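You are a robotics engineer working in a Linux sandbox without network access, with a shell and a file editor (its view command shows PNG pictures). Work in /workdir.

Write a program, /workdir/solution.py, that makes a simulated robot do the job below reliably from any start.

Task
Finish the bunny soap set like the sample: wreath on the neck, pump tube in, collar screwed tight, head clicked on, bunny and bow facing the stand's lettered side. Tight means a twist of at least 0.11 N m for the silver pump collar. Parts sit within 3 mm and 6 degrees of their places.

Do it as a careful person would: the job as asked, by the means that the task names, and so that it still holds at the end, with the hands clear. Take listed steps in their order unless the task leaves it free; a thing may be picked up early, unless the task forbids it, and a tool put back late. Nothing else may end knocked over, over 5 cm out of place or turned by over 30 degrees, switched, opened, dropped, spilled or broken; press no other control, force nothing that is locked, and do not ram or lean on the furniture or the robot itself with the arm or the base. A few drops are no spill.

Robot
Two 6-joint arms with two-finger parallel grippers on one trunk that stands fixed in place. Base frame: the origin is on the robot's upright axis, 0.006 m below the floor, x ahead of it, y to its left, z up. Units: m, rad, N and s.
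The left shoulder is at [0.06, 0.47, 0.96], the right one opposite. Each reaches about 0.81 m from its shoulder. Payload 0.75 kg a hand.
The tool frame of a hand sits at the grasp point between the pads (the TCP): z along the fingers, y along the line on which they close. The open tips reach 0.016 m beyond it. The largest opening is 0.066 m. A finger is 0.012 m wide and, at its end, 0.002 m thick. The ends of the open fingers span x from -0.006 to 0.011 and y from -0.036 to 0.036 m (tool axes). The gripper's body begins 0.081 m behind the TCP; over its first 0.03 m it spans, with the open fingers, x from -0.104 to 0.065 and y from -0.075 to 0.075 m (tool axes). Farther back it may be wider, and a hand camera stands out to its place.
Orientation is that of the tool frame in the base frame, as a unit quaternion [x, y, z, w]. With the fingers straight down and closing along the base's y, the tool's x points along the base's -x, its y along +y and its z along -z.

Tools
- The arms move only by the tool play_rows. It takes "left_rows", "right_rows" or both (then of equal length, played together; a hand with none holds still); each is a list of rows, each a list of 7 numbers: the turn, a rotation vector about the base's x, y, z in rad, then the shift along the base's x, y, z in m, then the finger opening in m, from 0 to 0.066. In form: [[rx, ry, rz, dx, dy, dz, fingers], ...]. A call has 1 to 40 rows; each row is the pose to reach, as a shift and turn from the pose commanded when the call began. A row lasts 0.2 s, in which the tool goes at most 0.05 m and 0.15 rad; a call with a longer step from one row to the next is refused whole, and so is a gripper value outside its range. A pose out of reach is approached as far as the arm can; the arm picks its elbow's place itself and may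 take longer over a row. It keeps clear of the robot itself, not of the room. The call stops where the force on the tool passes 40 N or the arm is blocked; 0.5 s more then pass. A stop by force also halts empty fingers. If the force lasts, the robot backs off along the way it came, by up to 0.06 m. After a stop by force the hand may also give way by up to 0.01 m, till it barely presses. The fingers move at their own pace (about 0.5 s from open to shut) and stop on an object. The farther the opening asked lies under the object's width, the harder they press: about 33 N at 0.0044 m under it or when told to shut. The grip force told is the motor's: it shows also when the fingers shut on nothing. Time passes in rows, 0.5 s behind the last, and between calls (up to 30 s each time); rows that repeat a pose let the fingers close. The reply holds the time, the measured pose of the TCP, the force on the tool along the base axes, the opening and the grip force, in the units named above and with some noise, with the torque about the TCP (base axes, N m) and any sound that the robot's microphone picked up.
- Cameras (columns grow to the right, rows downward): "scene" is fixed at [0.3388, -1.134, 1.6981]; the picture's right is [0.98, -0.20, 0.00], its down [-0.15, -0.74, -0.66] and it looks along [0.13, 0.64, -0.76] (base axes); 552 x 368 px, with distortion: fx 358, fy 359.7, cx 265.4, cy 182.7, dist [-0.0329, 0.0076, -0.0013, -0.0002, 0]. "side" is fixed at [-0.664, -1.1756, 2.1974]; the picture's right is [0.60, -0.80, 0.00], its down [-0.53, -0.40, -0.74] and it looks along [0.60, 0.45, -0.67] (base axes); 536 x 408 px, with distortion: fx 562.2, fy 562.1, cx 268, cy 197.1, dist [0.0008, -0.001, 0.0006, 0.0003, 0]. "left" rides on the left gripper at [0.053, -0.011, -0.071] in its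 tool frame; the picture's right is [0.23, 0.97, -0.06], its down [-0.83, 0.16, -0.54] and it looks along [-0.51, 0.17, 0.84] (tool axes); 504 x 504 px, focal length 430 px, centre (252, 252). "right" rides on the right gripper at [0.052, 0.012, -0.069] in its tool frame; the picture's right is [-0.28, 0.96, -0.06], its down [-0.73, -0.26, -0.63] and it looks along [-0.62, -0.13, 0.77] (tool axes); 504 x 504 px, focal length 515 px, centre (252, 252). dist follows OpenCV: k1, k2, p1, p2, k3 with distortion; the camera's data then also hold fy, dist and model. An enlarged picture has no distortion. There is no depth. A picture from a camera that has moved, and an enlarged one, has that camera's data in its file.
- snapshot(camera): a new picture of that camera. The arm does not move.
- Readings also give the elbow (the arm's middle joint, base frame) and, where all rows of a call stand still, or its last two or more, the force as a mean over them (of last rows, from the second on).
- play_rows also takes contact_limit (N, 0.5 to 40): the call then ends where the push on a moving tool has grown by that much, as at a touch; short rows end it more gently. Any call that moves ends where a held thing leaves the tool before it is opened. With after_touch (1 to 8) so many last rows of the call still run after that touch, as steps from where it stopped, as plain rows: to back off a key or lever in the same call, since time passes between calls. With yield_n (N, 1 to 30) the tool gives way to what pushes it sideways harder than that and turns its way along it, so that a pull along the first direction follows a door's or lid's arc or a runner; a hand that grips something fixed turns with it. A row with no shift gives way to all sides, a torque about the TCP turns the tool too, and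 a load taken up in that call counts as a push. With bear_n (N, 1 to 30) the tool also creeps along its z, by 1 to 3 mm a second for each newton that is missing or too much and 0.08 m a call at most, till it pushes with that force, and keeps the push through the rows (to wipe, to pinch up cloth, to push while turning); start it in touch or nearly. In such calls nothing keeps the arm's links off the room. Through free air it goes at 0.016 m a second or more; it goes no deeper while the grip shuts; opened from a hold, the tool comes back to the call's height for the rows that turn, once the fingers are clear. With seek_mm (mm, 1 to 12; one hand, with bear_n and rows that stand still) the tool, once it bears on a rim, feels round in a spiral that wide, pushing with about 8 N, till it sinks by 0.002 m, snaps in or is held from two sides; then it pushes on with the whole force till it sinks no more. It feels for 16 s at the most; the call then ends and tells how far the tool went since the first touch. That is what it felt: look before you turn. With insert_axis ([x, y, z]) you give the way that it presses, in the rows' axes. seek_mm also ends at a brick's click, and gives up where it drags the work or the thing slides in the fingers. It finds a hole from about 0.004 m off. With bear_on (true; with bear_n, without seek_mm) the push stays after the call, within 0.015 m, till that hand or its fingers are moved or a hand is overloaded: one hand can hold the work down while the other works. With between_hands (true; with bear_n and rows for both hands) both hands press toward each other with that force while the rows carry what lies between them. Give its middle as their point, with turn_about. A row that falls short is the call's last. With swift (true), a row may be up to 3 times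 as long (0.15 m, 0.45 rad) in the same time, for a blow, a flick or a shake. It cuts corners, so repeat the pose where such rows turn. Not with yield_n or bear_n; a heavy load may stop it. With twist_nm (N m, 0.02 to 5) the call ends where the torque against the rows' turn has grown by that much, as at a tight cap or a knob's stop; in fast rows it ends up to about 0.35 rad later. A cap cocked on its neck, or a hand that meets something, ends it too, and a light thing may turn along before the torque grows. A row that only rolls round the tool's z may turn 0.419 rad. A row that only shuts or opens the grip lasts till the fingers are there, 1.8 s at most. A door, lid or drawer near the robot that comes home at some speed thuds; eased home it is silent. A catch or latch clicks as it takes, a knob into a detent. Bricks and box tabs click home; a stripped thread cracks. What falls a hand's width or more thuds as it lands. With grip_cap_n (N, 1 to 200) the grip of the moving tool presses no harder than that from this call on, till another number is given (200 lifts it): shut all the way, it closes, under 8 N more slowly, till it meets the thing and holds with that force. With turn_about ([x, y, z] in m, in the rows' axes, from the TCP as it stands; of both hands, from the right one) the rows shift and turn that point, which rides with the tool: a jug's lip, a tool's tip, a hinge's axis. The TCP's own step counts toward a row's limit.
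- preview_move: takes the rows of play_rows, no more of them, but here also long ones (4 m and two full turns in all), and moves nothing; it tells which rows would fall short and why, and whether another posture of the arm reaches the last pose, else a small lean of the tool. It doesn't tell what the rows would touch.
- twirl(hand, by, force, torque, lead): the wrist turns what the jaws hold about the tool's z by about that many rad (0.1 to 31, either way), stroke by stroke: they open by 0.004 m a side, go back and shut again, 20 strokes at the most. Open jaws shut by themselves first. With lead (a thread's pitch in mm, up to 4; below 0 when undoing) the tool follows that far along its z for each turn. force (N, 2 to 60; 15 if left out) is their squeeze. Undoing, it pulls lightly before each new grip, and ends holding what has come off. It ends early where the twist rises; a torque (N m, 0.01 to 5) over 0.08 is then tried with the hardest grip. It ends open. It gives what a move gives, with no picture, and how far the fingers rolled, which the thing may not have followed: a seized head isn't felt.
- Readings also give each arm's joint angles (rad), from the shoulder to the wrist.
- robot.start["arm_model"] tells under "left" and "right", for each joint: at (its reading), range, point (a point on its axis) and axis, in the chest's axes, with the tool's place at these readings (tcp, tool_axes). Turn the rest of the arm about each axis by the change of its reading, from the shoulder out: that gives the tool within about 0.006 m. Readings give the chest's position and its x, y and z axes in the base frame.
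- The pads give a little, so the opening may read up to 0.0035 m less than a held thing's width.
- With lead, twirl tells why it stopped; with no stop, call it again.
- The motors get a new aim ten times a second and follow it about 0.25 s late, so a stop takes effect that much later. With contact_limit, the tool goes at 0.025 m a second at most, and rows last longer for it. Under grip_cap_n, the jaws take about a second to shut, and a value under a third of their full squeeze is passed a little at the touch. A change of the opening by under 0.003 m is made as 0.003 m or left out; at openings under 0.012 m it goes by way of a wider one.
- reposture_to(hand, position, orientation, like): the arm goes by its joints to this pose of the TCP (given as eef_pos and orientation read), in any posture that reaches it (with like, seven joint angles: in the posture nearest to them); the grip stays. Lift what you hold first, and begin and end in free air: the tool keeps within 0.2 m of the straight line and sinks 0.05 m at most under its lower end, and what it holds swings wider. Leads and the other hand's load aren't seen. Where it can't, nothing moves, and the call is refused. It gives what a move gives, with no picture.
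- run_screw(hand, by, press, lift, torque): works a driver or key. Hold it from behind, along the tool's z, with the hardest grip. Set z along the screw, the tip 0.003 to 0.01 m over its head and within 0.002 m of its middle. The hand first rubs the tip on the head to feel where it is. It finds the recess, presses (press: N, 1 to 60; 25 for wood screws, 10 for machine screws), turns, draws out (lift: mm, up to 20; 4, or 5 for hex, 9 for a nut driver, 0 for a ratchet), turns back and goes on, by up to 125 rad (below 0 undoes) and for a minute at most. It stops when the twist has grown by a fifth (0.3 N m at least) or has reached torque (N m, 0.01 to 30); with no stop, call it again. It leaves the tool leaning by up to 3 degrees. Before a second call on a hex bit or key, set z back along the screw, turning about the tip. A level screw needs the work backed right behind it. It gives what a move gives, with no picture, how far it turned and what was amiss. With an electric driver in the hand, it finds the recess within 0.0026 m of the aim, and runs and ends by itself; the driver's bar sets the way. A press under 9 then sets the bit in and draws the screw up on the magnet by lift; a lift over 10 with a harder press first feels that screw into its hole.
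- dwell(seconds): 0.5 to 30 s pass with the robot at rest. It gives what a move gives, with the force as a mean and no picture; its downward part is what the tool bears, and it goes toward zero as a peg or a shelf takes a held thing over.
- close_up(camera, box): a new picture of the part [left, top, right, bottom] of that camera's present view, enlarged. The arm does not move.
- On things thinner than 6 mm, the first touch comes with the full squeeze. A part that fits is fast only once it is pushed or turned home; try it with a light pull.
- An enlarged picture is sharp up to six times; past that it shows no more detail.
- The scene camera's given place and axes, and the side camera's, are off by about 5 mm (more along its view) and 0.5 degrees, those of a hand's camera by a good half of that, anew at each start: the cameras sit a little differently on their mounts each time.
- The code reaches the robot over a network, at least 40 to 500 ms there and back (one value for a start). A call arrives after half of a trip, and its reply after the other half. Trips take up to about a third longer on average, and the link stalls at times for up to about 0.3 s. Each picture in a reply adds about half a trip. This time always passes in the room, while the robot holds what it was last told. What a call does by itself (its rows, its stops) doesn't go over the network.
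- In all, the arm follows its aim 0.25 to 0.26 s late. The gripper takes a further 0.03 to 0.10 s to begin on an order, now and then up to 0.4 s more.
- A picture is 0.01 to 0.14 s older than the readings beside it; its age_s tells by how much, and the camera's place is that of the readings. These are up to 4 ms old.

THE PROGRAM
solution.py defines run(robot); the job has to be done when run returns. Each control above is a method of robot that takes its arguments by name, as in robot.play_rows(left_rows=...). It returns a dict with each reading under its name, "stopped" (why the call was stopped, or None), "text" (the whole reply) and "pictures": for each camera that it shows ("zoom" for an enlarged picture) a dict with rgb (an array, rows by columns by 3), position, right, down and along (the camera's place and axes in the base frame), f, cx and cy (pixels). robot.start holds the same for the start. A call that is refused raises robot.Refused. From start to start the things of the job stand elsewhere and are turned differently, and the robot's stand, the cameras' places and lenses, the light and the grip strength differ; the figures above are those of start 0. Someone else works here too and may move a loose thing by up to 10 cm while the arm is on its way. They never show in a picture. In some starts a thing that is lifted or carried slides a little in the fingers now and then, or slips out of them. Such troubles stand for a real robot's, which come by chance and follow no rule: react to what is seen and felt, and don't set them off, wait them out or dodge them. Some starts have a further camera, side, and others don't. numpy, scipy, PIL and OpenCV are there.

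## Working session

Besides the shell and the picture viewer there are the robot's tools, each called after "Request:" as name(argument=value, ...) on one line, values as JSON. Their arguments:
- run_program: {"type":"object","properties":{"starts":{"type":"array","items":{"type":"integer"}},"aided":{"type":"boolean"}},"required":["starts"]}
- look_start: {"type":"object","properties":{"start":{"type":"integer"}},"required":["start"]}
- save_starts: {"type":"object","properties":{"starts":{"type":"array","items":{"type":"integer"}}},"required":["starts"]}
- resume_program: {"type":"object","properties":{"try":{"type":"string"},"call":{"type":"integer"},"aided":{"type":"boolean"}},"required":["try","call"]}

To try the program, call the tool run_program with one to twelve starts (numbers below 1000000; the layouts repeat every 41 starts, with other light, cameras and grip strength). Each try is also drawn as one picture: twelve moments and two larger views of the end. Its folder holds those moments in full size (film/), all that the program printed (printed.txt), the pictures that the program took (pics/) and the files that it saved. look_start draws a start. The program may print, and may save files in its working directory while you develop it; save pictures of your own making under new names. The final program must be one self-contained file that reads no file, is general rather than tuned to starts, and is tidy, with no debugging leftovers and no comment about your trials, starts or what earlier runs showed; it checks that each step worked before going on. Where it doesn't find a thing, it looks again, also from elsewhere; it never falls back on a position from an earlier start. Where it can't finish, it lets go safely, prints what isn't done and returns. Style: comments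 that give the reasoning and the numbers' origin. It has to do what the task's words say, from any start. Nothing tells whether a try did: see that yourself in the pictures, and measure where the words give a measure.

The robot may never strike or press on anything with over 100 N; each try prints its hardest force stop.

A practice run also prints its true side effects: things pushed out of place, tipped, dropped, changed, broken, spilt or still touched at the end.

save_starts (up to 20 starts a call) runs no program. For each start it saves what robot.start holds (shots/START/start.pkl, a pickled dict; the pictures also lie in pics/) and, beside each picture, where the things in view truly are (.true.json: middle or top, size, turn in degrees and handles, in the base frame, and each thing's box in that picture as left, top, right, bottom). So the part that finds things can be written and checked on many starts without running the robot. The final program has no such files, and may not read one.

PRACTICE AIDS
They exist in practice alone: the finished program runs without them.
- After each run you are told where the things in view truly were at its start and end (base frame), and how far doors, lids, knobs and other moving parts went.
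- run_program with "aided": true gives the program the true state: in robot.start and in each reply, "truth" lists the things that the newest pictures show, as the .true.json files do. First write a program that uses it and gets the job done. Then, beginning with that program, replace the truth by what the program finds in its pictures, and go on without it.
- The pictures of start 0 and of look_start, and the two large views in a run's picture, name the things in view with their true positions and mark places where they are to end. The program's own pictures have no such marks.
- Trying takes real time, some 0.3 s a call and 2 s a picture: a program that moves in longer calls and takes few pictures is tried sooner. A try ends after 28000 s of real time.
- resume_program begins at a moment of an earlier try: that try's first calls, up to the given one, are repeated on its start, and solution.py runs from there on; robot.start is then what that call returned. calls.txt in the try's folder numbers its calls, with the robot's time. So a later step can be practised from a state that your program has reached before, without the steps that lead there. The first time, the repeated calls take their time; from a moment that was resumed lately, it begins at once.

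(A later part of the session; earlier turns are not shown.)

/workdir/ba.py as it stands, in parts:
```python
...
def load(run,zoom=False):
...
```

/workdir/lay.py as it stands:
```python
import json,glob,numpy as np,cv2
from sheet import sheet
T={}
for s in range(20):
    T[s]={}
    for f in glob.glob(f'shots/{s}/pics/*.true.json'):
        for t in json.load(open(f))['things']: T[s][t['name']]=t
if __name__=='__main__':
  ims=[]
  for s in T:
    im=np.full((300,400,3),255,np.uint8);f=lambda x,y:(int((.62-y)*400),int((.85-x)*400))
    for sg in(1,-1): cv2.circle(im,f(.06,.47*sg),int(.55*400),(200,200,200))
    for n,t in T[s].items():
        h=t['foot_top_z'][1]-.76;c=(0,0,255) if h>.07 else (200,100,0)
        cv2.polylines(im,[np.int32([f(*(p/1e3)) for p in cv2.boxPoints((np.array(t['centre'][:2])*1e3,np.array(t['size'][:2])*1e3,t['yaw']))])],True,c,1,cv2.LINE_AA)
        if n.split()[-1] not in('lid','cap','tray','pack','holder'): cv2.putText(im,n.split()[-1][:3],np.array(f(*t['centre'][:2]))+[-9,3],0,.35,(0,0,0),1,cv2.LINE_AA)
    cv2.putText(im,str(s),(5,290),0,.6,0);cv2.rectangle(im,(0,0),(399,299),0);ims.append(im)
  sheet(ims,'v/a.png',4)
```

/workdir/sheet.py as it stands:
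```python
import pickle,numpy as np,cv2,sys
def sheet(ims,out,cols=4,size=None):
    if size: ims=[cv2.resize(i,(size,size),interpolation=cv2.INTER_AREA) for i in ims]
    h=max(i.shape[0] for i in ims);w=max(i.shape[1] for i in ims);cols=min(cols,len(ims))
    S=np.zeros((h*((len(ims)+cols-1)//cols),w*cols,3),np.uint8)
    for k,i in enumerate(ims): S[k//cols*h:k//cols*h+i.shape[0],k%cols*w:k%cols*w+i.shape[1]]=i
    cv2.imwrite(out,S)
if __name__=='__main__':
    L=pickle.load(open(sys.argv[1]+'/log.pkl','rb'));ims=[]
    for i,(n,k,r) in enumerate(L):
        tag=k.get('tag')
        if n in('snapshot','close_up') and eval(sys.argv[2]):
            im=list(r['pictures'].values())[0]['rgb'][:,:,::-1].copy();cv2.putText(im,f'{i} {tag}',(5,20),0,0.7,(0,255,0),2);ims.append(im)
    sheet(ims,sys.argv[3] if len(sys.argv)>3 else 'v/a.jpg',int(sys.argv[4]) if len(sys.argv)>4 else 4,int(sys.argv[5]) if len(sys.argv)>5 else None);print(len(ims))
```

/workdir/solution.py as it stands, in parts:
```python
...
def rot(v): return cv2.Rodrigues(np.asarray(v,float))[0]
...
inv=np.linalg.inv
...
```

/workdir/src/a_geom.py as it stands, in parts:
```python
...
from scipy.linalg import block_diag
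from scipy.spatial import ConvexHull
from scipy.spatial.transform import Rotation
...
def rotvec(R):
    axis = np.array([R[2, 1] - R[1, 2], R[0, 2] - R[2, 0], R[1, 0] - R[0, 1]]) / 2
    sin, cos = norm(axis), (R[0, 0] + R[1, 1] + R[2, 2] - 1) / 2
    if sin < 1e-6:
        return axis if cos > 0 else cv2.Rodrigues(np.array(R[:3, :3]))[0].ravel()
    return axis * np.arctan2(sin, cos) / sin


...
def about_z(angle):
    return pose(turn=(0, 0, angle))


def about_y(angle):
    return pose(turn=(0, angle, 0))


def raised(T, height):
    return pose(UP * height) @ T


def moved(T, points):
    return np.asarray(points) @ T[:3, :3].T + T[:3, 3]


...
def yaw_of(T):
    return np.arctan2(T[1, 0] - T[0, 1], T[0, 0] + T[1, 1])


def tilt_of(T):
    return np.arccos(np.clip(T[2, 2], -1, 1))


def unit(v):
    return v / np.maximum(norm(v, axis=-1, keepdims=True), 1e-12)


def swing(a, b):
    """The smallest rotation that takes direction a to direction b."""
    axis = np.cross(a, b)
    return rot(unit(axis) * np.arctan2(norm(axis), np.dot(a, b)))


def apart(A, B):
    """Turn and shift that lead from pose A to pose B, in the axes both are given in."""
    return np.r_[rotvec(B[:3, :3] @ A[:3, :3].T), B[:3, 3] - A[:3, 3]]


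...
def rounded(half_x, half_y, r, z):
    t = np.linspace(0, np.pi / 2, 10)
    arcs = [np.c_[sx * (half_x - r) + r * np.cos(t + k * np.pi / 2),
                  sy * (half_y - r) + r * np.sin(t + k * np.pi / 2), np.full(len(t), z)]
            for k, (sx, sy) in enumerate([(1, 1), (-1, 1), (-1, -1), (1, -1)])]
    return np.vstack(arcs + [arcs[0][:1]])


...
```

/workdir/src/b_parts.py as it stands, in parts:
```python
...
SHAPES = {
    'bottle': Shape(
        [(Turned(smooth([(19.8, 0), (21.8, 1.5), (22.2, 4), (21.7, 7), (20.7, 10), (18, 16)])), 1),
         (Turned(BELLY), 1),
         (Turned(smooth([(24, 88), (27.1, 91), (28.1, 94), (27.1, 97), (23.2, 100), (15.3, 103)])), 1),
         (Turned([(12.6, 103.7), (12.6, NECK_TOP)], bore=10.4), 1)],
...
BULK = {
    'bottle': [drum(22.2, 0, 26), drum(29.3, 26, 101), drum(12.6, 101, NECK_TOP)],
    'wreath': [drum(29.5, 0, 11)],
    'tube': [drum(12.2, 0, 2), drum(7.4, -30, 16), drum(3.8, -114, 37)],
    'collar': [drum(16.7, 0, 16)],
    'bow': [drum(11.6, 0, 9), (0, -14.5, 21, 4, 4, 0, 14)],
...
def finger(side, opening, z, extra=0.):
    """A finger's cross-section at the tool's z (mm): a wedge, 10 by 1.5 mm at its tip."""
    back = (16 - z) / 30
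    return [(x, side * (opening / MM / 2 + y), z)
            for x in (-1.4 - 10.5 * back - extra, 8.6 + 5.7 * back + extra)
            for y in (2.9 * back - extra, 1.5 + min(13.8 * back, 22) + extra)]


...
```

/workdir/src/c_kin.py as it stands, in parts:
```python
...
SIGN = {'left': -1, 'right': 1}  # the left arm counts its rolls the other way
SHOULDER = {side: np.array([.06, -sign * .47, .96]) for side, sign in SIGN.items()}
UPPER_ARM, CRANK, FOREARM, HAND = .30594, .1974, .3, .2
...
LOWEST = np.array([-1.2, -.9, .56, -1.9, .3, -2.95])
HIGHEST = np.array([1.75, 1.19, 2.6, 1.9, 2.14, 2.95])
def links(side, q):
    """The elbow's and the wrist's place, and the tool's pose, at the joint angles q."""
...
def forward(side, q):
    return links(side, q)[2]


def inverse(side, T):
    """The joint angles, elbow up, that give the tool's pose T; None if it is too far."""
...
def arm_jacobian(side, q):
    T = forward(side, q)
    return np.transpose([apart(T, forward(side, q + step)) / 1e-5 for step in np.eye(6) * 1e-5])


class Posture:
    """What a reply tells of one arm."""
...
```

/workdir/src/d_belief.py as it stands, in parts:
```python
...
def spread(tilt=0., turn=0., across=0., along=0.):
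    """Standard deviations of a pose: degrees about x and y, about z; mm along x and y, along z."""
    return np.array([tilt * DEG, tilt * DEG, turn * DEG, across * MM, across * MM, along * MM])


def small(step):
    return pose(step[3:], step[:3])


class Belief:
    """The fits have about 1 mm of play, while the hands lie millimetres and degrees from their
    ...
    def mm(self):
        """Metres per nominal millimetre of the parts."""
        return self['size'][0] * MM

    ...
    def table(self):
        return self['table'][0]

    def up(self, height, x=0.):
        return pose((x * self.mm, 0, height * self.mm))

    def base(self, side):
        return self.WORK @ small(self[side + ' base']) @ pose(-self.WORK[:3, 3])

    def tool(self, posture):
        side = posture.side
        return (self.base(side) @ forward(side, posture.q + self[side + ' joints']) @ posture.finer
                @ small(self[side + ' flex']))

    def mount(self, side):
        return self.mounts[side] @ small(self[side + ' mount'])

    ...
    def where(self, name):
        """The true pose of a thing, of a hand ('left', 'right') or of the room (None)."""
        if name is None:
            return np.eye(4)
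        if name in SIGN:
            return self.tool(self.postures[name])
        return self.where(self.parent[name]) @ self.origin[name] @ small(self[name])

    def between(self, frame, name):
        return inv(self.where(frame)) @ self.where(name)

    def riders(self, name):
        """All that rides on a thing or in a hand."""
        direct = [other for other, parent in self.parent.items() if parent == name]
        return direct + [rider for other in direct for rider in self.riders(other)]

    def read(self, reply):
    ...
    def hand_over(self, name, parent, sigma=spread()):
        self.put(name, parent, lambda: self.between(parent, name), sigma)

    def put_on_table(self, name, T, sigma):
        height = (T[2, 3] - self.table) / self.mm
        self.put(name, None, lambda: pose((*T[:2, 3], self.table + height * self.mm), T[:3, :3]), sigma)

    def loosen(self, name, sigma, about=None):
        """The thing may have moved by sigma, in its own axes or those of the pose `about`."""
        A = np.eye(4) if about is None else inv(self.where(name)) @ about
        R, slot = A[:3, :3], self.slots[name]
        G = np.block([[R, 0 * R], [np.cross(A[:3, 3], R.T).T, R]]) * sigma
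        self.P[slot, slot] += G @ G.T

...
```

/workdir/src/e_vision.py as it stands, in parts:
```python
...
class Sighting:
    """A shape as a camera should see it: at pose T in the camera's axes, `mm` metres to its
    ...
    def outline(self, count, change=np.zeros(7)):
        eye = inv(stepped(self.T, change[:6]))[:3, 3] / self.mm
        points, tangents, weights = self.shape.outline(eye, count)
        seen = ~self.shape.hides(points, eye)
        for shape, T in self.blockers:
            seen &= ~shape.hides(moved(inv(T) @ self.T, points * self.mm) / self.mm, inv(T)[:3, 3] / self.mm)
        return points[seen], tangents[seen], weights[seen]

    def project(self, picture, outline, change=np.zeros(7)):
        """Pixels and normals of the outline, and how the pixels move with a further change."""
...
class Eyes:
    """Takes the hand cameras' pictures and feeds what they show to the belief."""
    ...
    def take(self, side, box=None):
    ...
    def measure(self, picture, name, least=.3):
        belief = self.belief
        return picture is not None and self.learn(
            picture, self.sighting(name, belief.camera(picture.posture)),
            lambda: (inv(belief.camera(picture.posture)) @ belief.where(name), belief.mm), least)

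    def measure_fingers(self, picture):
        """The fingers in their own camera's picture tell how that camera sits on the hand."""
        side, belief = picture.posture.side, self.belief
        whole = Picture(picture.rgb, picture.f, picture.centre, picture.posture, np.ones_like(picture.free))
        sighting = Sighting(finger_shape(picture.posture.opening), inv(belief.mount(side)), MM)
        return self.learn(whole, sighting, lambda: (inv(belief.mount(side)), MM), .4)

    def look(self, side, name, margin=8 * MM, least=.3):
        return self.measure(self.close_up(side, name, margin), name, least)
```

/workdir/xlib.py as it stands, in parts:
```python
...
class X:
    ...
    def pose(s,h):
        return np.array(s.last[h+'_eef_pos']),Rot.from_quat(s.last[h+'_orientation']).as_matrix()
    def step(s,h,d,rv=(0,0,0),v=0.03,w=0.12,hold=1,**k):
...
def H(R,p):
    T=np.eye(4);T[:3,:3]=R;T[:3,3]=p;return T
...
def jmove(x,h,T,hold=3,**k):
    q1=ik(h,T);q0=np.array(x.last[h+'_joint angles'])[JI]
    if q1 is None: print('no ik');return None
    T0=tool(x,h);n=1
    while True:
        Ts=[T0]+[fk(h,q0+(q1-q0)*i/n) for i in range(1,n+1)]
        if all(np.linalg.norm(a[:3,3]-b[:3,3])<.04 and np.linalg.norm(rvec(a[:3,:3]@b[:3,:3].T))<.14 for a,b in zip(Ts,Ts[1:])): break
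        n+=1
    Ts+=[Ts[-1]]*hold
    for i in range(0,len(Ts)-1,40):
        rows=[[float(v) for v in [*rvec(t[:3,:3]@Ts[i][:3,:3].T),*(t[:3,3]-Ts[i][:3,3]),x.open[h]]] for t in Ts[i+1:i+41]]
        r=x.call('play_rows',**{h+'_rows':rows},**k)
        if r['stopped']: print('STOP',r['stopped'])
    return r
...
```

View /workdir/v/a.jpg

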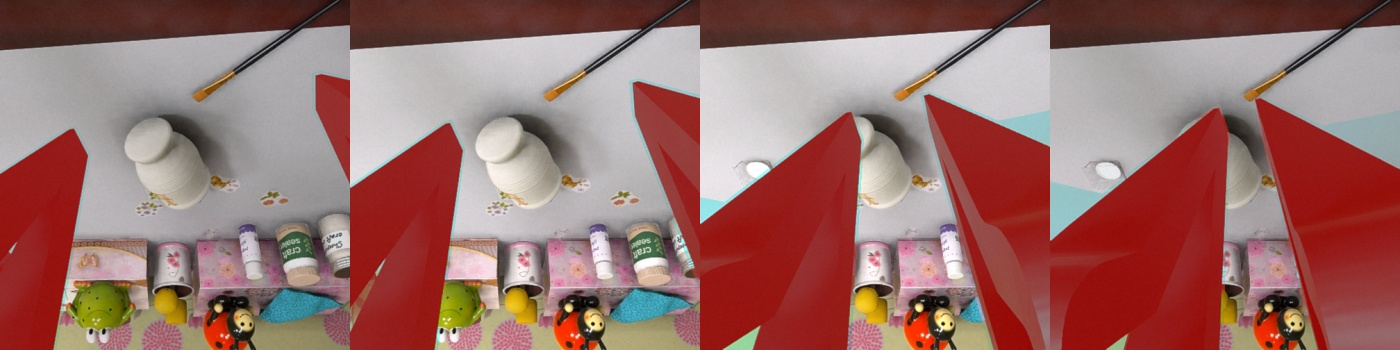

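```bash
cd /workdir
cat > src/f_motion.py <<'E'


# ----------------------------------------------------------------------------------------------
# Moving the arms
# ----------------------------------------------------------------------------------------------

WIDEST = .066
DOWN = pose(turn=np.diag([-1., 1., -1.]))  # fingers down, the camera on the -x side
TIPS = np.array([3.6, 0, 16]) * MM  # midway between the fingers' ends


class Trouble(Exception):
    """A step did not work out; it may be tried again."""


class Slipped(Trouble):
    """What a hand held has left it."""


def lattice(*spans, pitch=14):
    """Points on the surface of a box, from three (low, high) spans in mm."""
    grids = [np.linspace(a, b, int(abs(b - a) / pitch) + 2) for a, b in spans]
    return [p for p in itertools.product(*grids) if any(v in span for v, span in zip(p, spans))]


# Rail, motor and wrist, the bracket on one side and the camera on the other, in the tool's axes.
HAND_BODY = MM * np.vstack([lattice((-16, 32), (-75, 75), (-108, -97), pitch=17),
                            lattice((-30, 30), (-30, 30), (-230, -108), pitch=31),
                            lattice((-104, -35), (-24, 24), (-150, -108), pitch=25),
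                            lattice((42, 70), (-24, 24), (-92, -64), pitch=17)])


def hand_points(opening):
    fingers = [finger(side, opening, z) for side in (-1, 1) for z in (16, 10, 3, -5, -14, -25, -36)]
    roots = [lattice((-23, 35), (side * (opening / MM / 2 + 6), side * (opening / MM / 2 + 24)), (-97, -46),
                     pitch=20) for side in (-1, 1)]
    return np.vstack([np.vstack(fingers + roots) * MM, HAND_BODY])


def bulk_points(name):
    return np.vstack([rounded(half_x, half_y, r, z)[:-1:3] + (x, y, 0)
                      for x, y, half_x, half_y, r, bottom, top in BULK[name]
                      for z in np.linspace(bottom, top, int((top - bottom) / 20) + 2)])


class Obstacles:
    """All that one arm has to keep clear of, as it stands now."""

    def __init__(self, belief, side, ignore=()):
        self.side, self.mm, self.table = side, belief.mm, belief.table
        skipped = {*ignore, *belief.riders(side)}
        boxes = [(inv(belief.where(name)), box) for name in belief.parent if name not in skipped
                 for box in BULK[name]]
        boxes.append((np.eye(4), np.array([0, 0, .18, .6, .01, 0, .84]) / self.mm))  # the robot's platform
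        self.back, self.boxes = (np.array(column, float) for column in zip(*boxes))
        other = belief.postures['left' if side == 'right' else 'right']
        self.other = KDTree(np.vstack([moved(belief.tool(other), hand_points(other.opening)),
                                       self.forearm(other.side, other.q)]))

    @staticmethod
    def forearm(side, q):
        elbow, wrist, _ = links(side, q)
        across = unit(np.cross(wrist - elbow, UP))
        return np.vstack([np.linspace(elbow, wrist, 10) + .04 * out for out in (-UP, across, -across)])

    def distance(self, points):
        """Of each point to the nearest thing."""
        local = (points @ self.back[:, :3, :3].transpose(0, 2, 1) + self.back[:, None, :3, 3]) / self.mm
        x, y, half_x, half_y, r, bottom, top = self.boxes.T[..., None]
        out = np.hypot(np.maximum(abs(local[..., 0] - x) - half_x + r, 0),
                       np.maximum(abs(local[..., 1] - y) - half_y + r, 0)) - r
        over = np.maximum(bottom - local[..., 2], local[..., 2] - top)
        gaps = np.hypot(np.maximum(out, 0), np.maximum(over, 0)) + np.minimum(np.maximum(out, over), 0)
        return gaps.min(0) * self.mm

    def gap(self, T, q, points):
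        """From the hand's points (tool axes) and the forearm to the things and the other arm."""
        points = np.vstack([moved(T, points), self.forearm(self.side, q)])
        to_arm = self.other.query(points, distance_upper_bound=.08)[0].min() - .012  # the points' spacing
        return min(self.distance(points).min(), to_arm)


def line(A, B, axis=UP, laps=0, step=.012, turn=.1):
    """Poses from A (left out) to B. The tool's `axis` swings the short way while the tool twists
    round it, the short way or with a lap more or less."""
    a, b = A[:3, :3] @ axis, B[:3, :3] @ axis
    twist = rotvec((swing(a, b) @ A[:3, :3]).T @ B[:3, :3]) @ axis + 2 * np.pi * laps
    swung, shift = rotvec(swing(a, b)), B[:3, 3] - A[:3, 3]
    count = int(max(norm(shift) / step, np.hypot(twist, norm(swung)) / turn)) + 1
    return [pose(A[:3, 3] + shift * t, rot(swung * t) @ A[:3, :3] @ rot(axis * twist * t))
            for t in np.arange(1, count + 1) / count]


class Arm:
    """Takes true poses, and makes up for what the soft joints fall short by."""

    # Friction lets a joint stand still while its command turns round and crosses twice this
    # angle. These are the low ends of the range, so that making up for it doesn't overshoot.
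    PLAY = np.array([.3, 10, 6, 2.5, 2.5, 1.5]) * 1e-3

    def __init__(self, robot, belief, side):
        self.robot, self.belief, self.side = robot, belief, side
        self.opening = WIDEST
        self.bias = np.zeros(6)  # how far the joints' commands lead them, apart from the play
        self.way = np.zeros(6)  # where in its play each joint is, -1 to 1

    @property
    def posture(self):
        return self.belief.postures[self.side]

    @property
    def pose(self):
        return self.belief.where(self.side)

    @property
    def q(self):
        q = inverse(self.side, self.posture.read)
        return self.posture.q if q is None else q

    def solve(self, T):
        """The joint readings at which the tool truly has the pose T; None if it is too far."""
        belief, side = self.belief, self.side
        q = inverse(side, inv(belief.base(side)) @ T @ small(-belief[side + ' flex']))
        return None if q is None else q - belief[side + ' joints']

    def reaches(self, T, slack=0.):
        """Like solve, within the joints' ranges. The elbow stays out of the unseen room beside."""
        q = self.solve(T)
        if q is None or (q < LOWEST - slack).any() or (q > HIGHEST + slack * np.array([1, .2, 1, 1, .3, .6])).any():
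            return None
        return q if UPPER_ARM * np.sin(q[1] + CRANK) * np.sin(q[0]) > -.025 - .1 * slack else None

    def call(self, control, **arguments):
        reply = getattr(self.robot, control)(**arguments)
        self.belief.read(reply)
        return reply

    def send(self, targets, bias=None, **options):
        """Plays joint targets, a row each. A given bias replaces the present one, which is how a
        push is taken back."""
        last = forward(self.side, self.q + self.bias + self.PLAY * self.way)
        bias, previous, poses = self.bias if bias is None else bias, self.q, [last]
        for q in targets:
            self.way, previous = np.clip(self.way + (q - previous) / .0025, -1, 1), q
            poses += line(poses[-1], forward(self.side, q + bias + self.PLAY * self.way), step=.045, turn=.145)
        for k in range(0, len(poses) - 1, 40):
            rows = [[*apart(poses[k], T).round(6).tolist(), float(self.opening)] for T in poses[k + 1:k + 41]]
            reply = self.call('play_rows', **{self.side + '_rows': rows}, **options)
            if reply['stopped']:
                self.bias, self.way = np.zeros(6), np.zeros(6)  # a stop sets the command to the reading
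                if 'contact_limit' in options and 'as was asked' in reply['stopped']:
                    return reply
                raise Trouble(reply['stopped'])
        self.bias = previous + bias - self.q
        return reply

    def fingers(self, opening, **options):
        self.opening = float(np.clip(opening, 0, WIDEST))
        return self.send([self.q] * 3, **options)

    def glide(self, goal, step=.008, **options):
        """Straight to a pose near by."""
        targets = [self.solve(T) for T in line(self.pose, goal, step=step)]
        if any(q is None for q in targets):
            raise Trouble(f'out of the {self.side} arm\'s reach')
        return self.send(targets, **options)

    def trim(self, goal, point=TIPS, within=.4 * MM, tries=8):
        """Brings a point of the tool over its place, using the waist and the wrist alone: the
        shoulder and the elbow carry the arm and stick too much for steps under a millimetre."""
        for _ in range(tries):
            q, at = self.q, pose(point)
            error = apart(self.pose @ at, goal @ at)
            if norm(error[3:5]) < within and abs(error[2]) < .02:
                return True
            J = arm_jacobian(self.side, q)
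            J[3:] += np.cross(J[:3].T, self.pose[:3, :3] @ point).T
            J[:, 1:3] = 0
            weights = 1 / np.array([.015, .015, .01, .2 * MM, .2 * MM, 2 * MM])
            self.send([q + .7 * np.linalg.lstsq(J * weights[:, None], error * weights, rcond=None)[0]])
        return False

    def points(self):
        """The hand and its load, in the tool's axes."""
        belief = self.belief
        return np.vstack([hand_points(self.posture.opening)] + [
            moved(belief.between(self.side, name), bulk_points(name) * belief.mm)
            for name in belief.riders(self.side)])

    def routes(self, goal, axis):
        """Ways to a goal as lists of legs: up, across and down, and round by the shoulder where
        the arm is too short to rise."""
        start = self.pose

        def over(T, height):
            T = raised(T, max(height - T[2, 3], 0))
            outward = unit((T[:3, 3] - SHOULDER[self.side]) * [1, 1, 0])
            shifted = (pose(outward * d) @ T for d in (0, -.015, -.03, -.05, -.08, .03, .06))
            return next((S for S in shifted if self.reaches(S, .06) is not None), T)

        low, high = sorted([start[2, 3], goal[2, 3]])
        for height in [low, high] + [h for h in np.arange(high + .02, self.belief.table + .4, .025)]:
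            A, B = over(start, height), over(goal, height)
            for laps in (0, -1, 1):
                across = line(A, B, axis, laps)
                bows = np.sin(np.linspace(0, np.pi, len(across) + 1)[1:])
                for bend in (0, -.07, .07):
                    yield [line(start, A), [pose((bend * k, 0, 0)) @ T for k, T in zip(bows, across)], line(B, goal)]

    def plan(self, goal, ignore=()):
        """The best route, as legs of (joint angles, gap); short, but shy of things and the table."""
        obstacles, points = Obstacles(self.belief, self.side, ignore), self.points()
        held = self.belief.riders(self.side)
        axis = self.belief.between(self.side, held[0])[:3, 2] if held else UP  # a load stays upright

        def gap(T, q):
            return min(obstacles.gap(T, q, points), moved(T, points)[:, 2].min() - obstacles.table)

        if self.reaches(goal, .12) is None:
            raise Trouble(f'out of the {self.side} arm\'s reach')
        least = min(4 * MM, gap(self.pose, self.q) - MM, gap(goal, self.solve(goal)) - MM)

        def rated(route, limit):
            legs, cost, before = [], 0, self.q
            for poses in route:
                legs.append([])
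                for T in poses:
                    q = self.reaches(T, .15)
                    if q is None or abs(q - before).max() > .6 or cost > limit:
                        return np.inf, None
                    legs[-1].append((q, gap(T, q)))
                    if legs[-1][-1][1] < least:
                        return np.inf, None
                    cost, before = cost + 1 + 150 * np.exp(-max(legs[-1][-1][1], 0) / (4.5 * MM)), q
            return cost, legs

        best = np.inf, None
        for route in self.routes(goal, axis):
            if sum(map(len, route)) < best[0]:
                best = min(best, rated(route, best[0]), key=lambda option: option[0])
        if best[1] is None:
            raise Trouble(f'no free way for the {self.side} arm')
        return best[1]

    def travel(self, goal, ignore=()):
        """Each leg is a call of its own, so that no corner is cut; fast only where there is room."""
        for leg in self.plan(goal, ignore):
            if abs(leg[-1][0] - self.q).max() < .004:
                continue
            targets = [self.q]
            for (q, gap), (following, _) in zip(leg, leg[1:]):
                step = apart(forward(self.side, targets[-1]), forward(self.side, following))
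                if norm(step[3:]) > min(gap, .037) or norm(step[:3]) > .13:
                    targets.append(q)
            self.send(targets[1:] + [leg[-1][0]] * 2)

    def heading(self, place):
        return np.arctan2(*(place - SHOULDER[self.side])[1::-1])

    def park(self):
        place = np.array([.33, -SIGN[self.side] * .36, self.belief.table + .29])
        if norm(self.pose[:3, 3] - place) > .03:
            self.travel(pose(place) @ about_z(self.heading(place)) @ DOWN)
E
cat > dev.py <<'E'


# ---- development harness ----
import pickle, time, traceback, os
np.set_printoptions(precision=1, suppress=True, linewidth=200)
DEV = dict(n=0, log=[], fits=[], f=None)
def say(*a):
    if DEV['f'] is None: DEV['f'] = open('dev.txt', 'w')
    print(DEV['n'], *a, file=DEV['f'], flush=True)
class Spy:
    def __init__(s, r): s.r = r; s.start = r.start; s.Refused = r.Refused
    def __getattr__(s, name):
        def f(**k):
            r = getattr(s.r, name)(**k); DEV['n'] += 1
            DEV['log'].append((name, k, {a: b for a, b in r.items()}))
            if 'truth' in r and r['truth']: DEV['truth'] = r['truth']
            if 'left_eef_pos' in r:
                h = k.get('hand') or ('left' if 'left_rows' in k else 'right')
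                extra = {a: b for a, b in r.items() if not a.startswith(('left_', 'right_', 'chest')) and a not in ('text', 'pictures', 'time', 'truth') and b is not None}
                say(' ', name[:4], h[0], len(k.get(h + '_rows', [])), 't', r['time'], np.array(r[h + '_eef_pos']) * 1e3, 'F', r[h + '_contact_force'], 'Tz', r[h + '_wrist_torque'][2], 'o', r[h + '_opening'], r[h + '_gripper_force'], {a: b for a, b in k.items() if 'rows' not in a} or '', extra or '')
            return r
        return f
_match = Sighting.match
def _m(s, p, C):
    r = _match(s, p, C); name = next((n for n in SHAPES if SHAPES[n] is s.shape), 'other')
    if not DEV.get('quiet'):
        say('   fit', name, None if r is None else f'{r[0]:.2f} chi {r[1] @ inv(C) @ r[1]:.0f} {r[1][:3] / DEG} {r[1][3:6] * 1e3}')
        o = s.outline(200, r[1]) if r else s.outline(200)
        DEV['fits'].append((DEV['n'], name, r and r[0], cv2.imencode('.jpg', p.rgb[:, :, ::-1])[1], s.project(p, o)[0], s.project(p, o, r[1])[0] if r else None))
    return r
Sighting.match = _m
def true_poses(truth, B):
    O = {}
    for t in truth:
        nm = {'set': 'sample'}.get(t['name'].split()[-1], t['name'].split()[-1])
        if nm in BULK and t['name'] not in ('soap dispenser bottle', 'paint bottle'):
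            O[nm] = pose(np.r_[t['centre'][:2], B.table], [0, 0, t['yaw'] * DEG]) @ pose(np.array({'head': [-14.75, 0, 0], 'bow': [0, 3.4, 0], 'tube': [0, 0, 120]}.get(nm, [0, 0, 0])) * B.mm)
    return O
def tell(*names):
    for t in DEV.get('truth', []):
        if t['name'].split()[-1] in names and t['name'] not in ('soap dispenser bottle', 'paint bottle'): say('   TRUE', *[v for k, v in t.items() if k != 'size'])
def checkpoint(job, tag):
    say('CHECKPOINT', tag)
    plain = lambda o: {k: v for k, v in vars(o).items() if k not in ('robot', 'belief', 'postures', 'eyes', 'arms', 'scout')}
    pickle.dump(dict(n=DEV['n'], B=plain(job.belief), arms={s: plain(a) for s, a in job.arms.items()}, start=job.robot.start, job=plain(job)), open(f'cp_{tag}.pkl', 'wb'))
def restore(robot, path, cls):
    d = pickle.load(open(path, 'rb')); now = robot.start; robot.start = d['start']; job = cls(robot); DEV['n'] = d['n']
    vars(job.belief).update(d['B']); vars(job).update(d['job'])
    if 'left_eef_pos' not in now: now = robot.dwell(seconds=.5)
    job.belief.postures = {s: Posture(now, s) for s in SIGN}
    for s, a in job.arms.items(): vars(a).update(d['arms'][s])
    return job
def harness(main):
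    def run(robot):
        t = time.time(); c = time.process_time()
        try: main(Spy(robot))
        except BaseException: say(traceback.format_exc()); print(traceback.format_exc()[-900:])
        pickle.dump(dict(start=robot.start, log=DEV['log']), open('log.pkl', 'wb')); pickle.dump(DEV['fits'], open('fits.pkl', 'wb'))
        say('wall', time.time() - t, 'cpu', time.process_time() - c)
    return run
E
cat > fits.py <<'E'
import pickle,sys,cv2,numpy as np
from sheet import sheet
ims=[]
for n,name,sc,jpg,a,b in pickle.load(open(sys.argv[1]+'/fits.pkl','rb')):
    sc=sc or 0
    if eval(sys.argv[2]):
        im=cv2.imdecode(jpg,1);k=504/len(im);im=cv2.resize(im,(504,504))
        for P,c in((a,(255,128,0)),(b,(0,0,255))):
            for q in (P if P is not None else []): cv2.circle(im,tuple(np.clip(q*16*k,-1e5,1e5).astype(int)),20,c,-1,cv2.LINE_AA,4)
        cv2.putText(im,f'{n} {name} {sc:.2f}',(5,495),0,.9,(0,255,0),2);ims.append(im)
print(len(ims));sheet(ims[-24:],'v/a.jpg',int(sys.argv[3]) if len(sys.argv)>3 else 5,int(sys.argv[4]) if len(sys.argv)>4 else 300)
E
cat > x1.py <<'E'
GR={'wreath':(57,1,8),'tube':(14.8,5,12),'collar':(33.3,4,15),'bow':(23,1.5,8),'head':(22,5,15),'soap':(35.4,8,6),'bottle':(25.2,110,30)}
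class J:
    def __init__(s,robot):
        s.robot=robot;s.belief=Belief(robot.start);s.eyes=Eyes(robot,s.belief);s.arms={h:Arm(robot,s.belief,h) for h in SIGN}
    def view(s,arm,P,yaw,pitch,dist):
        R=(about_z(yaw)@about_y(-pitch)@DOWN)[:3,:3];M=s.belief.mount(arm.side);d=unit(R@(M[:3,2]-.25*M[:3,1]))
        return pose(np.array(P)-d*dist-R@M[:3,3],R)
    def grasp(s,name,phi,pitch):
        G=about_z(phi)@about_y(-pitch)@DOWN@pose(-np.array([0 if name=='collar' else 3.2,0,14])*MM)
        low=moved(G,np.array([[-1.4,0,16],[8.6,0,16]])*MM)[:,2].min()
        return raised(G,GR[name][1]*s.belief.mm-low)
    def choose(s,arm,name,phis,pitches=(0,),goal=None):
        B=s.belief;ob=Obstacles(B,arm.side,[name]+B.riders(name));pts=hand_points(min(.066,GR[name][0]*B.mm+.012));best=[]
        for phi in phis:
            for p in pitches:
                G=s.grasp(name,phi,p);T=B.where(name)@G;q=arm.reaches(T)
                if q is not None and (goal is None or arm.reaches(raised(goal@G,.04)) is not None): best.append((min(ob.gap(T,q,pts),.015)*100-abs(q[5])*.1-abs(p),len(best),G,phi,p))
        say('choose',name,max(best)[0],max(best)[3:]);return max(best)[2]
    def lower(s,arm,goal,hs,point=TIPS,within=.5*MM):
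        for h in hs:
            arm.glide(raised(goal,h));say('   err',h,s.err(arm,raised(goal,h),point))
        arm.trim(raised(goal,hs[-1]),point,within);say('   trimmed',s.err(arm,raised(goal,hs[-1]),point))
    def err(s,arm,goal,point=TIPS):
        e=apart(goal@pose(point),arm.pose@pose(point));return np.r_[e[:3]/DEG,e[3:]*1e3]
    def pick(s,arm,name,G,lift=.03):
        B=s.belief;say('PICK',name)
        arm.fingers(GR[name][0]*B.mm+.012);arm.travel(raised(B.where(name)@G,.05));s.eyes.look(arm.side,name)
        s.lower(arm,B.where(name)@G,[.03,.018]);s.eyes.look(arm.side,name)
        s.lower(arm,B.where(name)@G,[.006,.002,0],within=.8*MM);s.eyes.look(arm.side,name);tell(name)
        arm.fingers(0,grip_cap_n=GR[name][2]);B.hand_over(name,arm.side,spread(2,3,1,.7));s.eyes.look(arm.side,name);tell(name)
        arm.glide(raised(arm.pose,lift));B.loosen(name,spread(2,2,.5,.5));s.eyes.look(arm.side,name);tell(name);s.inhand(arm,name,G)
    def inhand(s,arm,name,G):
        e=apart(inv(G),s.belief.between(arm.side,name));say('   in hand',e[:3]/DEG,e[3:]*1e3)
    def rel(s,name):
        T=s.belief.between('bottle',name);say('   rel',name,T[:3,3]/s.belief.mm,'tilt',tilt_of(T)/DEG,'yaw',yaw_of(T)/DEG)
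    def over(s,arm,name,z,hover,yaw=None):
        B=s.belief;say('PLACE',name)
        if yaw is None: yaw=arm.heading(B.where('bottle')[:3,3])-yaw_of(B.between(name,arm.side)@DOWN)
        goal=lambda:pose(B.where('bottle')[:3,3])@B.up(z)@about_z(yaw)@B.between(name,arm.side)
        arm.travel(raised(goal(),hover));B.loosen(name,spread(1,1,.3,.3));p=s.eyes.take(arm.side);s.eyes.measure(p,name)
        for n in ['bottle']+B.riders('bottle'): s.eyes.measure(p,n)
        return goal
    def release(s,arm,name):
        B=s.belief;s.eyes.look(arm.side,name);s.rel(name);tell(name,'bottle')
        B.hand_over(name,'bottle',spread(2,3,1.5,2));arm.fingers(arm.posture.opening+.012);arm.glide(raised(arm.pose,.05));arm.fingers(.066);B.loosen('bottle',spread(0,1,1,0))
        p=s.eyes.take(arm.side)
        for n in ['bottle']+B.riders('bottle'): s.eyes.measure(p,n);s.rel(n)
        tell('bottle',*B.riders('bottle'))
    def survey(s):
        B=s.belief
        for n,T in true_poses(s.robot.start['truth'],B).items(): B.put_on_table(n,T,spread(0,2,1,0))
        for h in('right','left'):
            arm=s.arms[h];P=np.array([.4,-SIGN[h]*.1,.78])
            for dy,pitch in((0,-.35),(-.7*SIGN[h],-.1)):
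                arm.travel(s.view(arm,P,arm.heading(P)+dy,pitch,.37));p=s.eyes.take(h);s.eyes.measure_fingers(p)
                for n in SHAPES: s.eyes.measure(p,n)
                for n in('stand','bottle','tube'): s.eyes.look(h,n)
            if h=='right': arm.park()
        say(B['size']*1e3,B.table)
E
cat > x2.py <<'E'
@harness
def run(robot):
    j=J(robot);B=j.belief;j.survey();checkpoint(j,'survey');arm=j.arms['left'];ALL=np.arange(0,360,15)*DEG
    j.pick(arm,'wreath',j.choose(arm,'wreath',ALL))
    goal=j.over(arm,'wreath',126,.025);j.lower(arm,goal(),[.012,.007,.003],within=.3*MM);j.lower(arm,goal(),[-.001,-.005,-.012,-.019,-.022],within=.002);j.release(arm,'wreath');checkpoint(j,'wreath')
    j.pick(arm,'tube',j.choose(arm,'tube',ALL),.135)
    goal=j.over(arm,'tube',126,.135);tip=moved(B.between('left','tube'),[0,0,-.114]);j.lower(arm,goal(),[.122],tip,.001);j.lower(arm,goal(),[.1,.04],within=.001);j.lower(arm,goal(),[.015,.006,.002]);j.lower(arm,goal(),[0]);j.release(arm,'tube');checkpoint(j,'tube')
E
cat src/[a-f]_*.py dev.py x1.py x2.py > solution.py
```

```text
(no output)
```

Request:
run_program(starts=[13], aided=true)

```text
start 13: the program ran to its end; ended at 0 s after 0 calls; force stops 0; side effects: none; picture: runs/009_start13/film.png
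truly, at the start (base frame, m): marble soap stand middle [0.42, -0.046, 0.765], turned -151.0 degrees; small bunny bottle middle [0.393, 0.101, 0.819], turned 38.0 degrees; paper rose wreath middle [0.292, 0.118, 0.763], turned -147.0 degrees; white pump tube middle [0.341, 0.226, 0.837], turned 179.0 degrees; purple satin bow middle [0.282, 0.043, 0.764], turned -13.0 degrees; oval guest soap middle [0.274, -0.263, 0.767], turned -90.0 degrees; silver pump collar middle [0.228, 0.069, 0.765], turned 33.0 degrees; silver pump head middle [0.287, -0.102, 0.766], turned -59.0 degrees; tall pump holder middle [0.341, 0.226, 0.816], turned -97.0 degrees; sample soap set middle [0.357, -0.211, 0.856], turned -92.0 degrees; sealed sequin box middle [0.453, 0.281, 0.772], turned -70.0 degrees; glitter jar lid middle [0.384, 0.448, 0.878], turned -129.0 degrees; black plastic tray middle [0.453, 0.281, 0.763], turned -70.0 degrees; scalloped paper plate middle [0.545, 0.122, 0.806], turned -68.0 degrees; wrapped napkin pack middle [0.571, 0.13, 0.803], turned -67.0 degrees; paint bottle cap middle [0.53, 0.446, 0.991], turned -22.0 degrees
truly, at the end (base frame, m): marble soap stand middle [0.42, -0.046, 0.765], turned -151.0 degrees; small bunny bottle middle [0.393, 0.101, 0.819], turned 38.0 degrees; paper rose wreath middle [0.292, 0.118, 0.763], turned -147.0 degrees; white pump tube middle [0.341, 0.226, 0.837], turned 179.0 degrees; purple satin bow middle [0.282, 0.043, 0.764], turned -13.0 degrees; oval guest soap middle [0.274, -0.263, 0.767], turned -90.0 degrees; silver pump collar middle [0.228, 0.069, 0.765], turned 33.0 degrees; silver pump head middle [0.287, -0.102, 0.766], turned -59.0 degrees; tall pump holder middle [0.341, 0.226, 0.816], turned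 -97.0 degrees; sample soap set middle [0.357, -0.211, 0.856], turned -92.0 degrees; sealed sequin box middle [0.453, 0.281, 0.772], turned -70.0 degrees; glitter jar lid middle [0.384, 0.448, 0.878], turned -129.0 degrees; black plastic tray middle [0.453, 0.281, 0.763], turned -70.0 degrees; scalloped paper plate middle [0.545, 0.122, 0.806], turned -68.0 degrees; wrapped napkin pack middle [0.571, 0.13, 0.803], turned -67.0 degrees; paint bottle cap middle [0.53, 0.446, 0.991], turned -22.0 degrees
^^^^^^
  File "solution.py", line 1162, in run
    j=J(robot);B=j.belief;j.survey();checkpoint(j,'survey');arm=j.arms['left'];ALL=np.arange(0,360,15)*DEG
                          ~~~~~~~~^^
  File "solution.py", line 1155, in survey
    arm.travel(s.view(arm,P,arm.heading(P)+dy,pitch,.37));p=s.eyes.take(h);s.eyes.measure_fingers(p)
    ~~~~~~~~~~^^^^^^^^^^^^^^^^^^^^^^^^^^^^^^^^^^^^^^^^^^^
  File "solution.py", line 1024, in travel
    for leg in self.plan(goal, ignore):
               ~~~~~~~~~^^^^^^^^^^^^^^
  File "solution.py", line 989, in plan
    obstacles, points = Obstacles(self.belief, self.side, ignore), self.points()
                        ~~~~~~~~~^^^^^^^^^^^^^^^^^^^^^^^^^^^^^^^^
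  File "solution.py", line 834, in __init__
    self.other = KDTree(np.vstack([moved(belief.tool(other), hand_points(other.opening)),
                 ^^^^^^
NameError: name 'KDTree' is not defined
```

```bash
cd /workdir && sed -i 's/from scipy.spatial import ConvexHull/from scipy.spatial import ConvexHull, KDTree/' src/a_geom.py && cat > mock.py <<'E'
"""kinematic stand-in with blank pictures: smoke test only"""
import pickle,sys,os,json,glob,numpy as np
os.environ['OMP_NUM_THREADS']='1'
import xlib as X
from lay import T as TR
from scipy.spatial.transform import Rotation as Rot
class Mock:
    class Refused(Exception): pass
    def __init__(s,st):
        s.start=pickle.load(open(f'/workdir/shots/{st}/start.pkl','rb'));s.start['truth']=list(TR[st].values());s.t=0
        s.T={h:X.H(Rot.from_quat(s.start[h+'_orientation']).as_matrix(),s.start[h+'_eef_pos']) for h in X.SG};s.o={h:.066 for h in X.SG}
    def reply(s):
        r=dict(time=round(s.t,1),stopped=None,text='')
        for h,T in s.T.items():
            r.update({h+'_eef_pos':T[:3,3].tolist(),h+'_orientation':Rot.from_matrix(T[:3,:3]).as_quat(),h+'_opening':s.o[h],h+'_gripper_force':0,h+'_contact_force':[0,0,0],h+'_wrist_torque':[0,0,0],h+'_joint angles':np.insert(s.ns['inverse'](h,T),2,0)})
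        return r
    def play_rows(s,**k):
        for h in X.SG:
            if h+'_rows' in k:
                assert 0<len(k[h+'_rows'])<=40;w=k[h+'_rows'][-1];s.T[h]=X.H(X.rot(w[:3])@s.T[h][:3,:3],s.T[h][:3,3]+w[3:6]);s.o[h]=w[6];s.t+=.2*len(k[h+'_rows'])+.8
        return s.reply()
    def dwell(s,**k): return s.reply()
    twirl=dwell
    def snapshot(s,camera,box=None):
        p=dict(s.start['pictures'][camera]);p['rgb']=p['rgb']*0;return dict(pictures={camera:p,'zoom':p})
    close_up=snapshot
if __name__=='__main__':
    ns={};exec(compile(open('solution.py').read(),'/workdir/solution.py','exec'),ns);m=Mock(int(sys.argv[1]));m.ns=ns;os.makedirs('/tmp/mock',exist_ok=True);os.chdir('/tmp/mock');ns['run'](m);os.system('tail -2 dev.txt')
E
cat src/[a-f]_*.py dev.py x1.py x2.py > solution.py; export OMP_NUM_THREADS=1; python3 mock.py 13
```

```text
0 wall 0.020197391510009766 cpu 0.020197933
Traceback (most recent call last):
  File "/workdir/solution.py", line 1096, in run
    try: main(Spy(robot))
         ~~~~^^^^^^^^^^^^
  File "/workdir/solution.py", line 1162, in run
    j=J(robot);B=j.belief;j.survey();checkpoint(j,'survey');arm=j.arms['left'];ALL=np.arange(0,360,15)*DEG
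                          ~~~~~~~~^^
  File "/workdir/solution.py", line 1155, in survey
    arm.travel(s.view(arm,P,arm.heading(P)+dy,pitch,.37));p=s.eyes.take(h);s.eyes.measure_fingers(p)
    ~~~~~~~~~~^^^^^^^^^^^^^^^^^^^^^^^^^^^^^^^^^^^^^^^^^^^
  File "/workdir/solution.py", line 1024, in travel
    for leg in self.plan(goal, ignore):
               ~~~~~~~~~^^^^^^^^^^^^^^
  File "/workdir/solution.py", line 997, in plan
    raise Trouble(f'out of the {self.side} arm\'s reach')
Trouble: out of the right arm's reach
```

```bash
cd /workdir && sed -i 's/((0,-.35),(-.7\*SIGN\[h\],-.1))/((0,-.1),(-.7*SIGN[h],.05))/; s/pitch,.37/pitch,.36/' x1.py; cat src/[a-f]_*.py dev.py x1.py x2.py > solution.py; export OMP_NUM_THREADS=1; python3 mock.py 13
```

```text
90 CHECKPOINT tube
90 wall 7.265045404434204 cpu 7.302350971
```

Request:
run_program(starts=[13], aided=true)

```text
start 13: the program ran to its end; ended at 117 s after 104 calls; force stops 0; side effects: none; picture: runs/010_start13/film.png
truly, at the start (base frame, m): marble soap stand middle [0.42, -0.046, 0.765], turned -151.0 degrees; small bunny bottle middle [0.393, 0.101, 0.819], turned 38.0 degrees; paper rose wreath middle [0.292, 0.118, 0.763], turned -147.0 degrees; white pump tube middle [0.341, 0.226, 0.837], turned 179.0 degrees; purple satin bow middle [0.282, 0.043, 0.764], turned -13.0 degrees; oval guest soap middle [0.274, -0.263, 0.767], turned -90.0 degrees; silver pump collar middle [0.228, 0.069, 0.765], turned 33.0 degrees; silver pump head middle [0.287, -0.102, 0.766], turned -59.0 degrees; tall pump holder middle [0.341, 0.226, 0.816], turned -97.0 degrees; sample soap set middle [0.357, -0.211, 0.856], turned -92.0 degrees; sealed sequin box middle [0.453, 0.281, 0.772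], turned -70.0 degrees; glitter jar lid middle [0.384, 0.448, 0.878], turned -129.0 degrees; black plastic tray middle [0.453, 0.281, 0.763], turned -70.0 degrees; scalloped paper plate middle [0.545, 0.122, 0.806], turned -68.0 degrees; wrapped napkin pack middle [0.571, 0.13, 0.803], turned -67.0 degrees; paint bottle cap middle [0.53, 0.446, 0.991], turned -22.0 degrees
truly, at the end (base frame, m): marble soap stand middle [0.42, -0.046, 0.765], turned -151.0 degrees; small bunny bottle middle [0.393, 0.101, 0.819], turned 39.0 degrees; paper rose wreath middle [0.393, 0.102, 0.865], turned -131.0 degrees; white pump tube middle [0.393, 0.101, 0.843], turned 178.0 degrees; purple satin bow middle [0.282, 0.043, 0.764], turned -13.0 degrees; oval guest soap middle [0.274, -0.263, 0.767], turned -90.0 degrees; silver pump collar middle [0.228, 0.069, 0.765], turned 33.0 degrees; silver pump head middle [0.287, -0.102, 0.766], turned -59.0 degrees; tall pump holder middle [0.341, 0.226, 0.816], turned -97.0 degrees; scalloped paper plate middle [0.545, 0.122, 0.806], turned -68.0 degrees; wrapped napkin pack middle [0.571, 0.13, 0.803], turned -67.0 degrees; sealed sequin box middle [0.453, 0.281, 0.772], turned -70.0 degrees; black plastic tray middle [0.453, 0.281, 0.763], turned -70.0 degrees; gel pen cap middle [0.604, 0.078, 0.763], turned 91.0 degrees; sample soap set middle [0.357, -0.211, 0.856], turned -92.0 degrees; flat paintbrush middle [0.534, -0.144, 0.761], turned -2.0 degrees
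```

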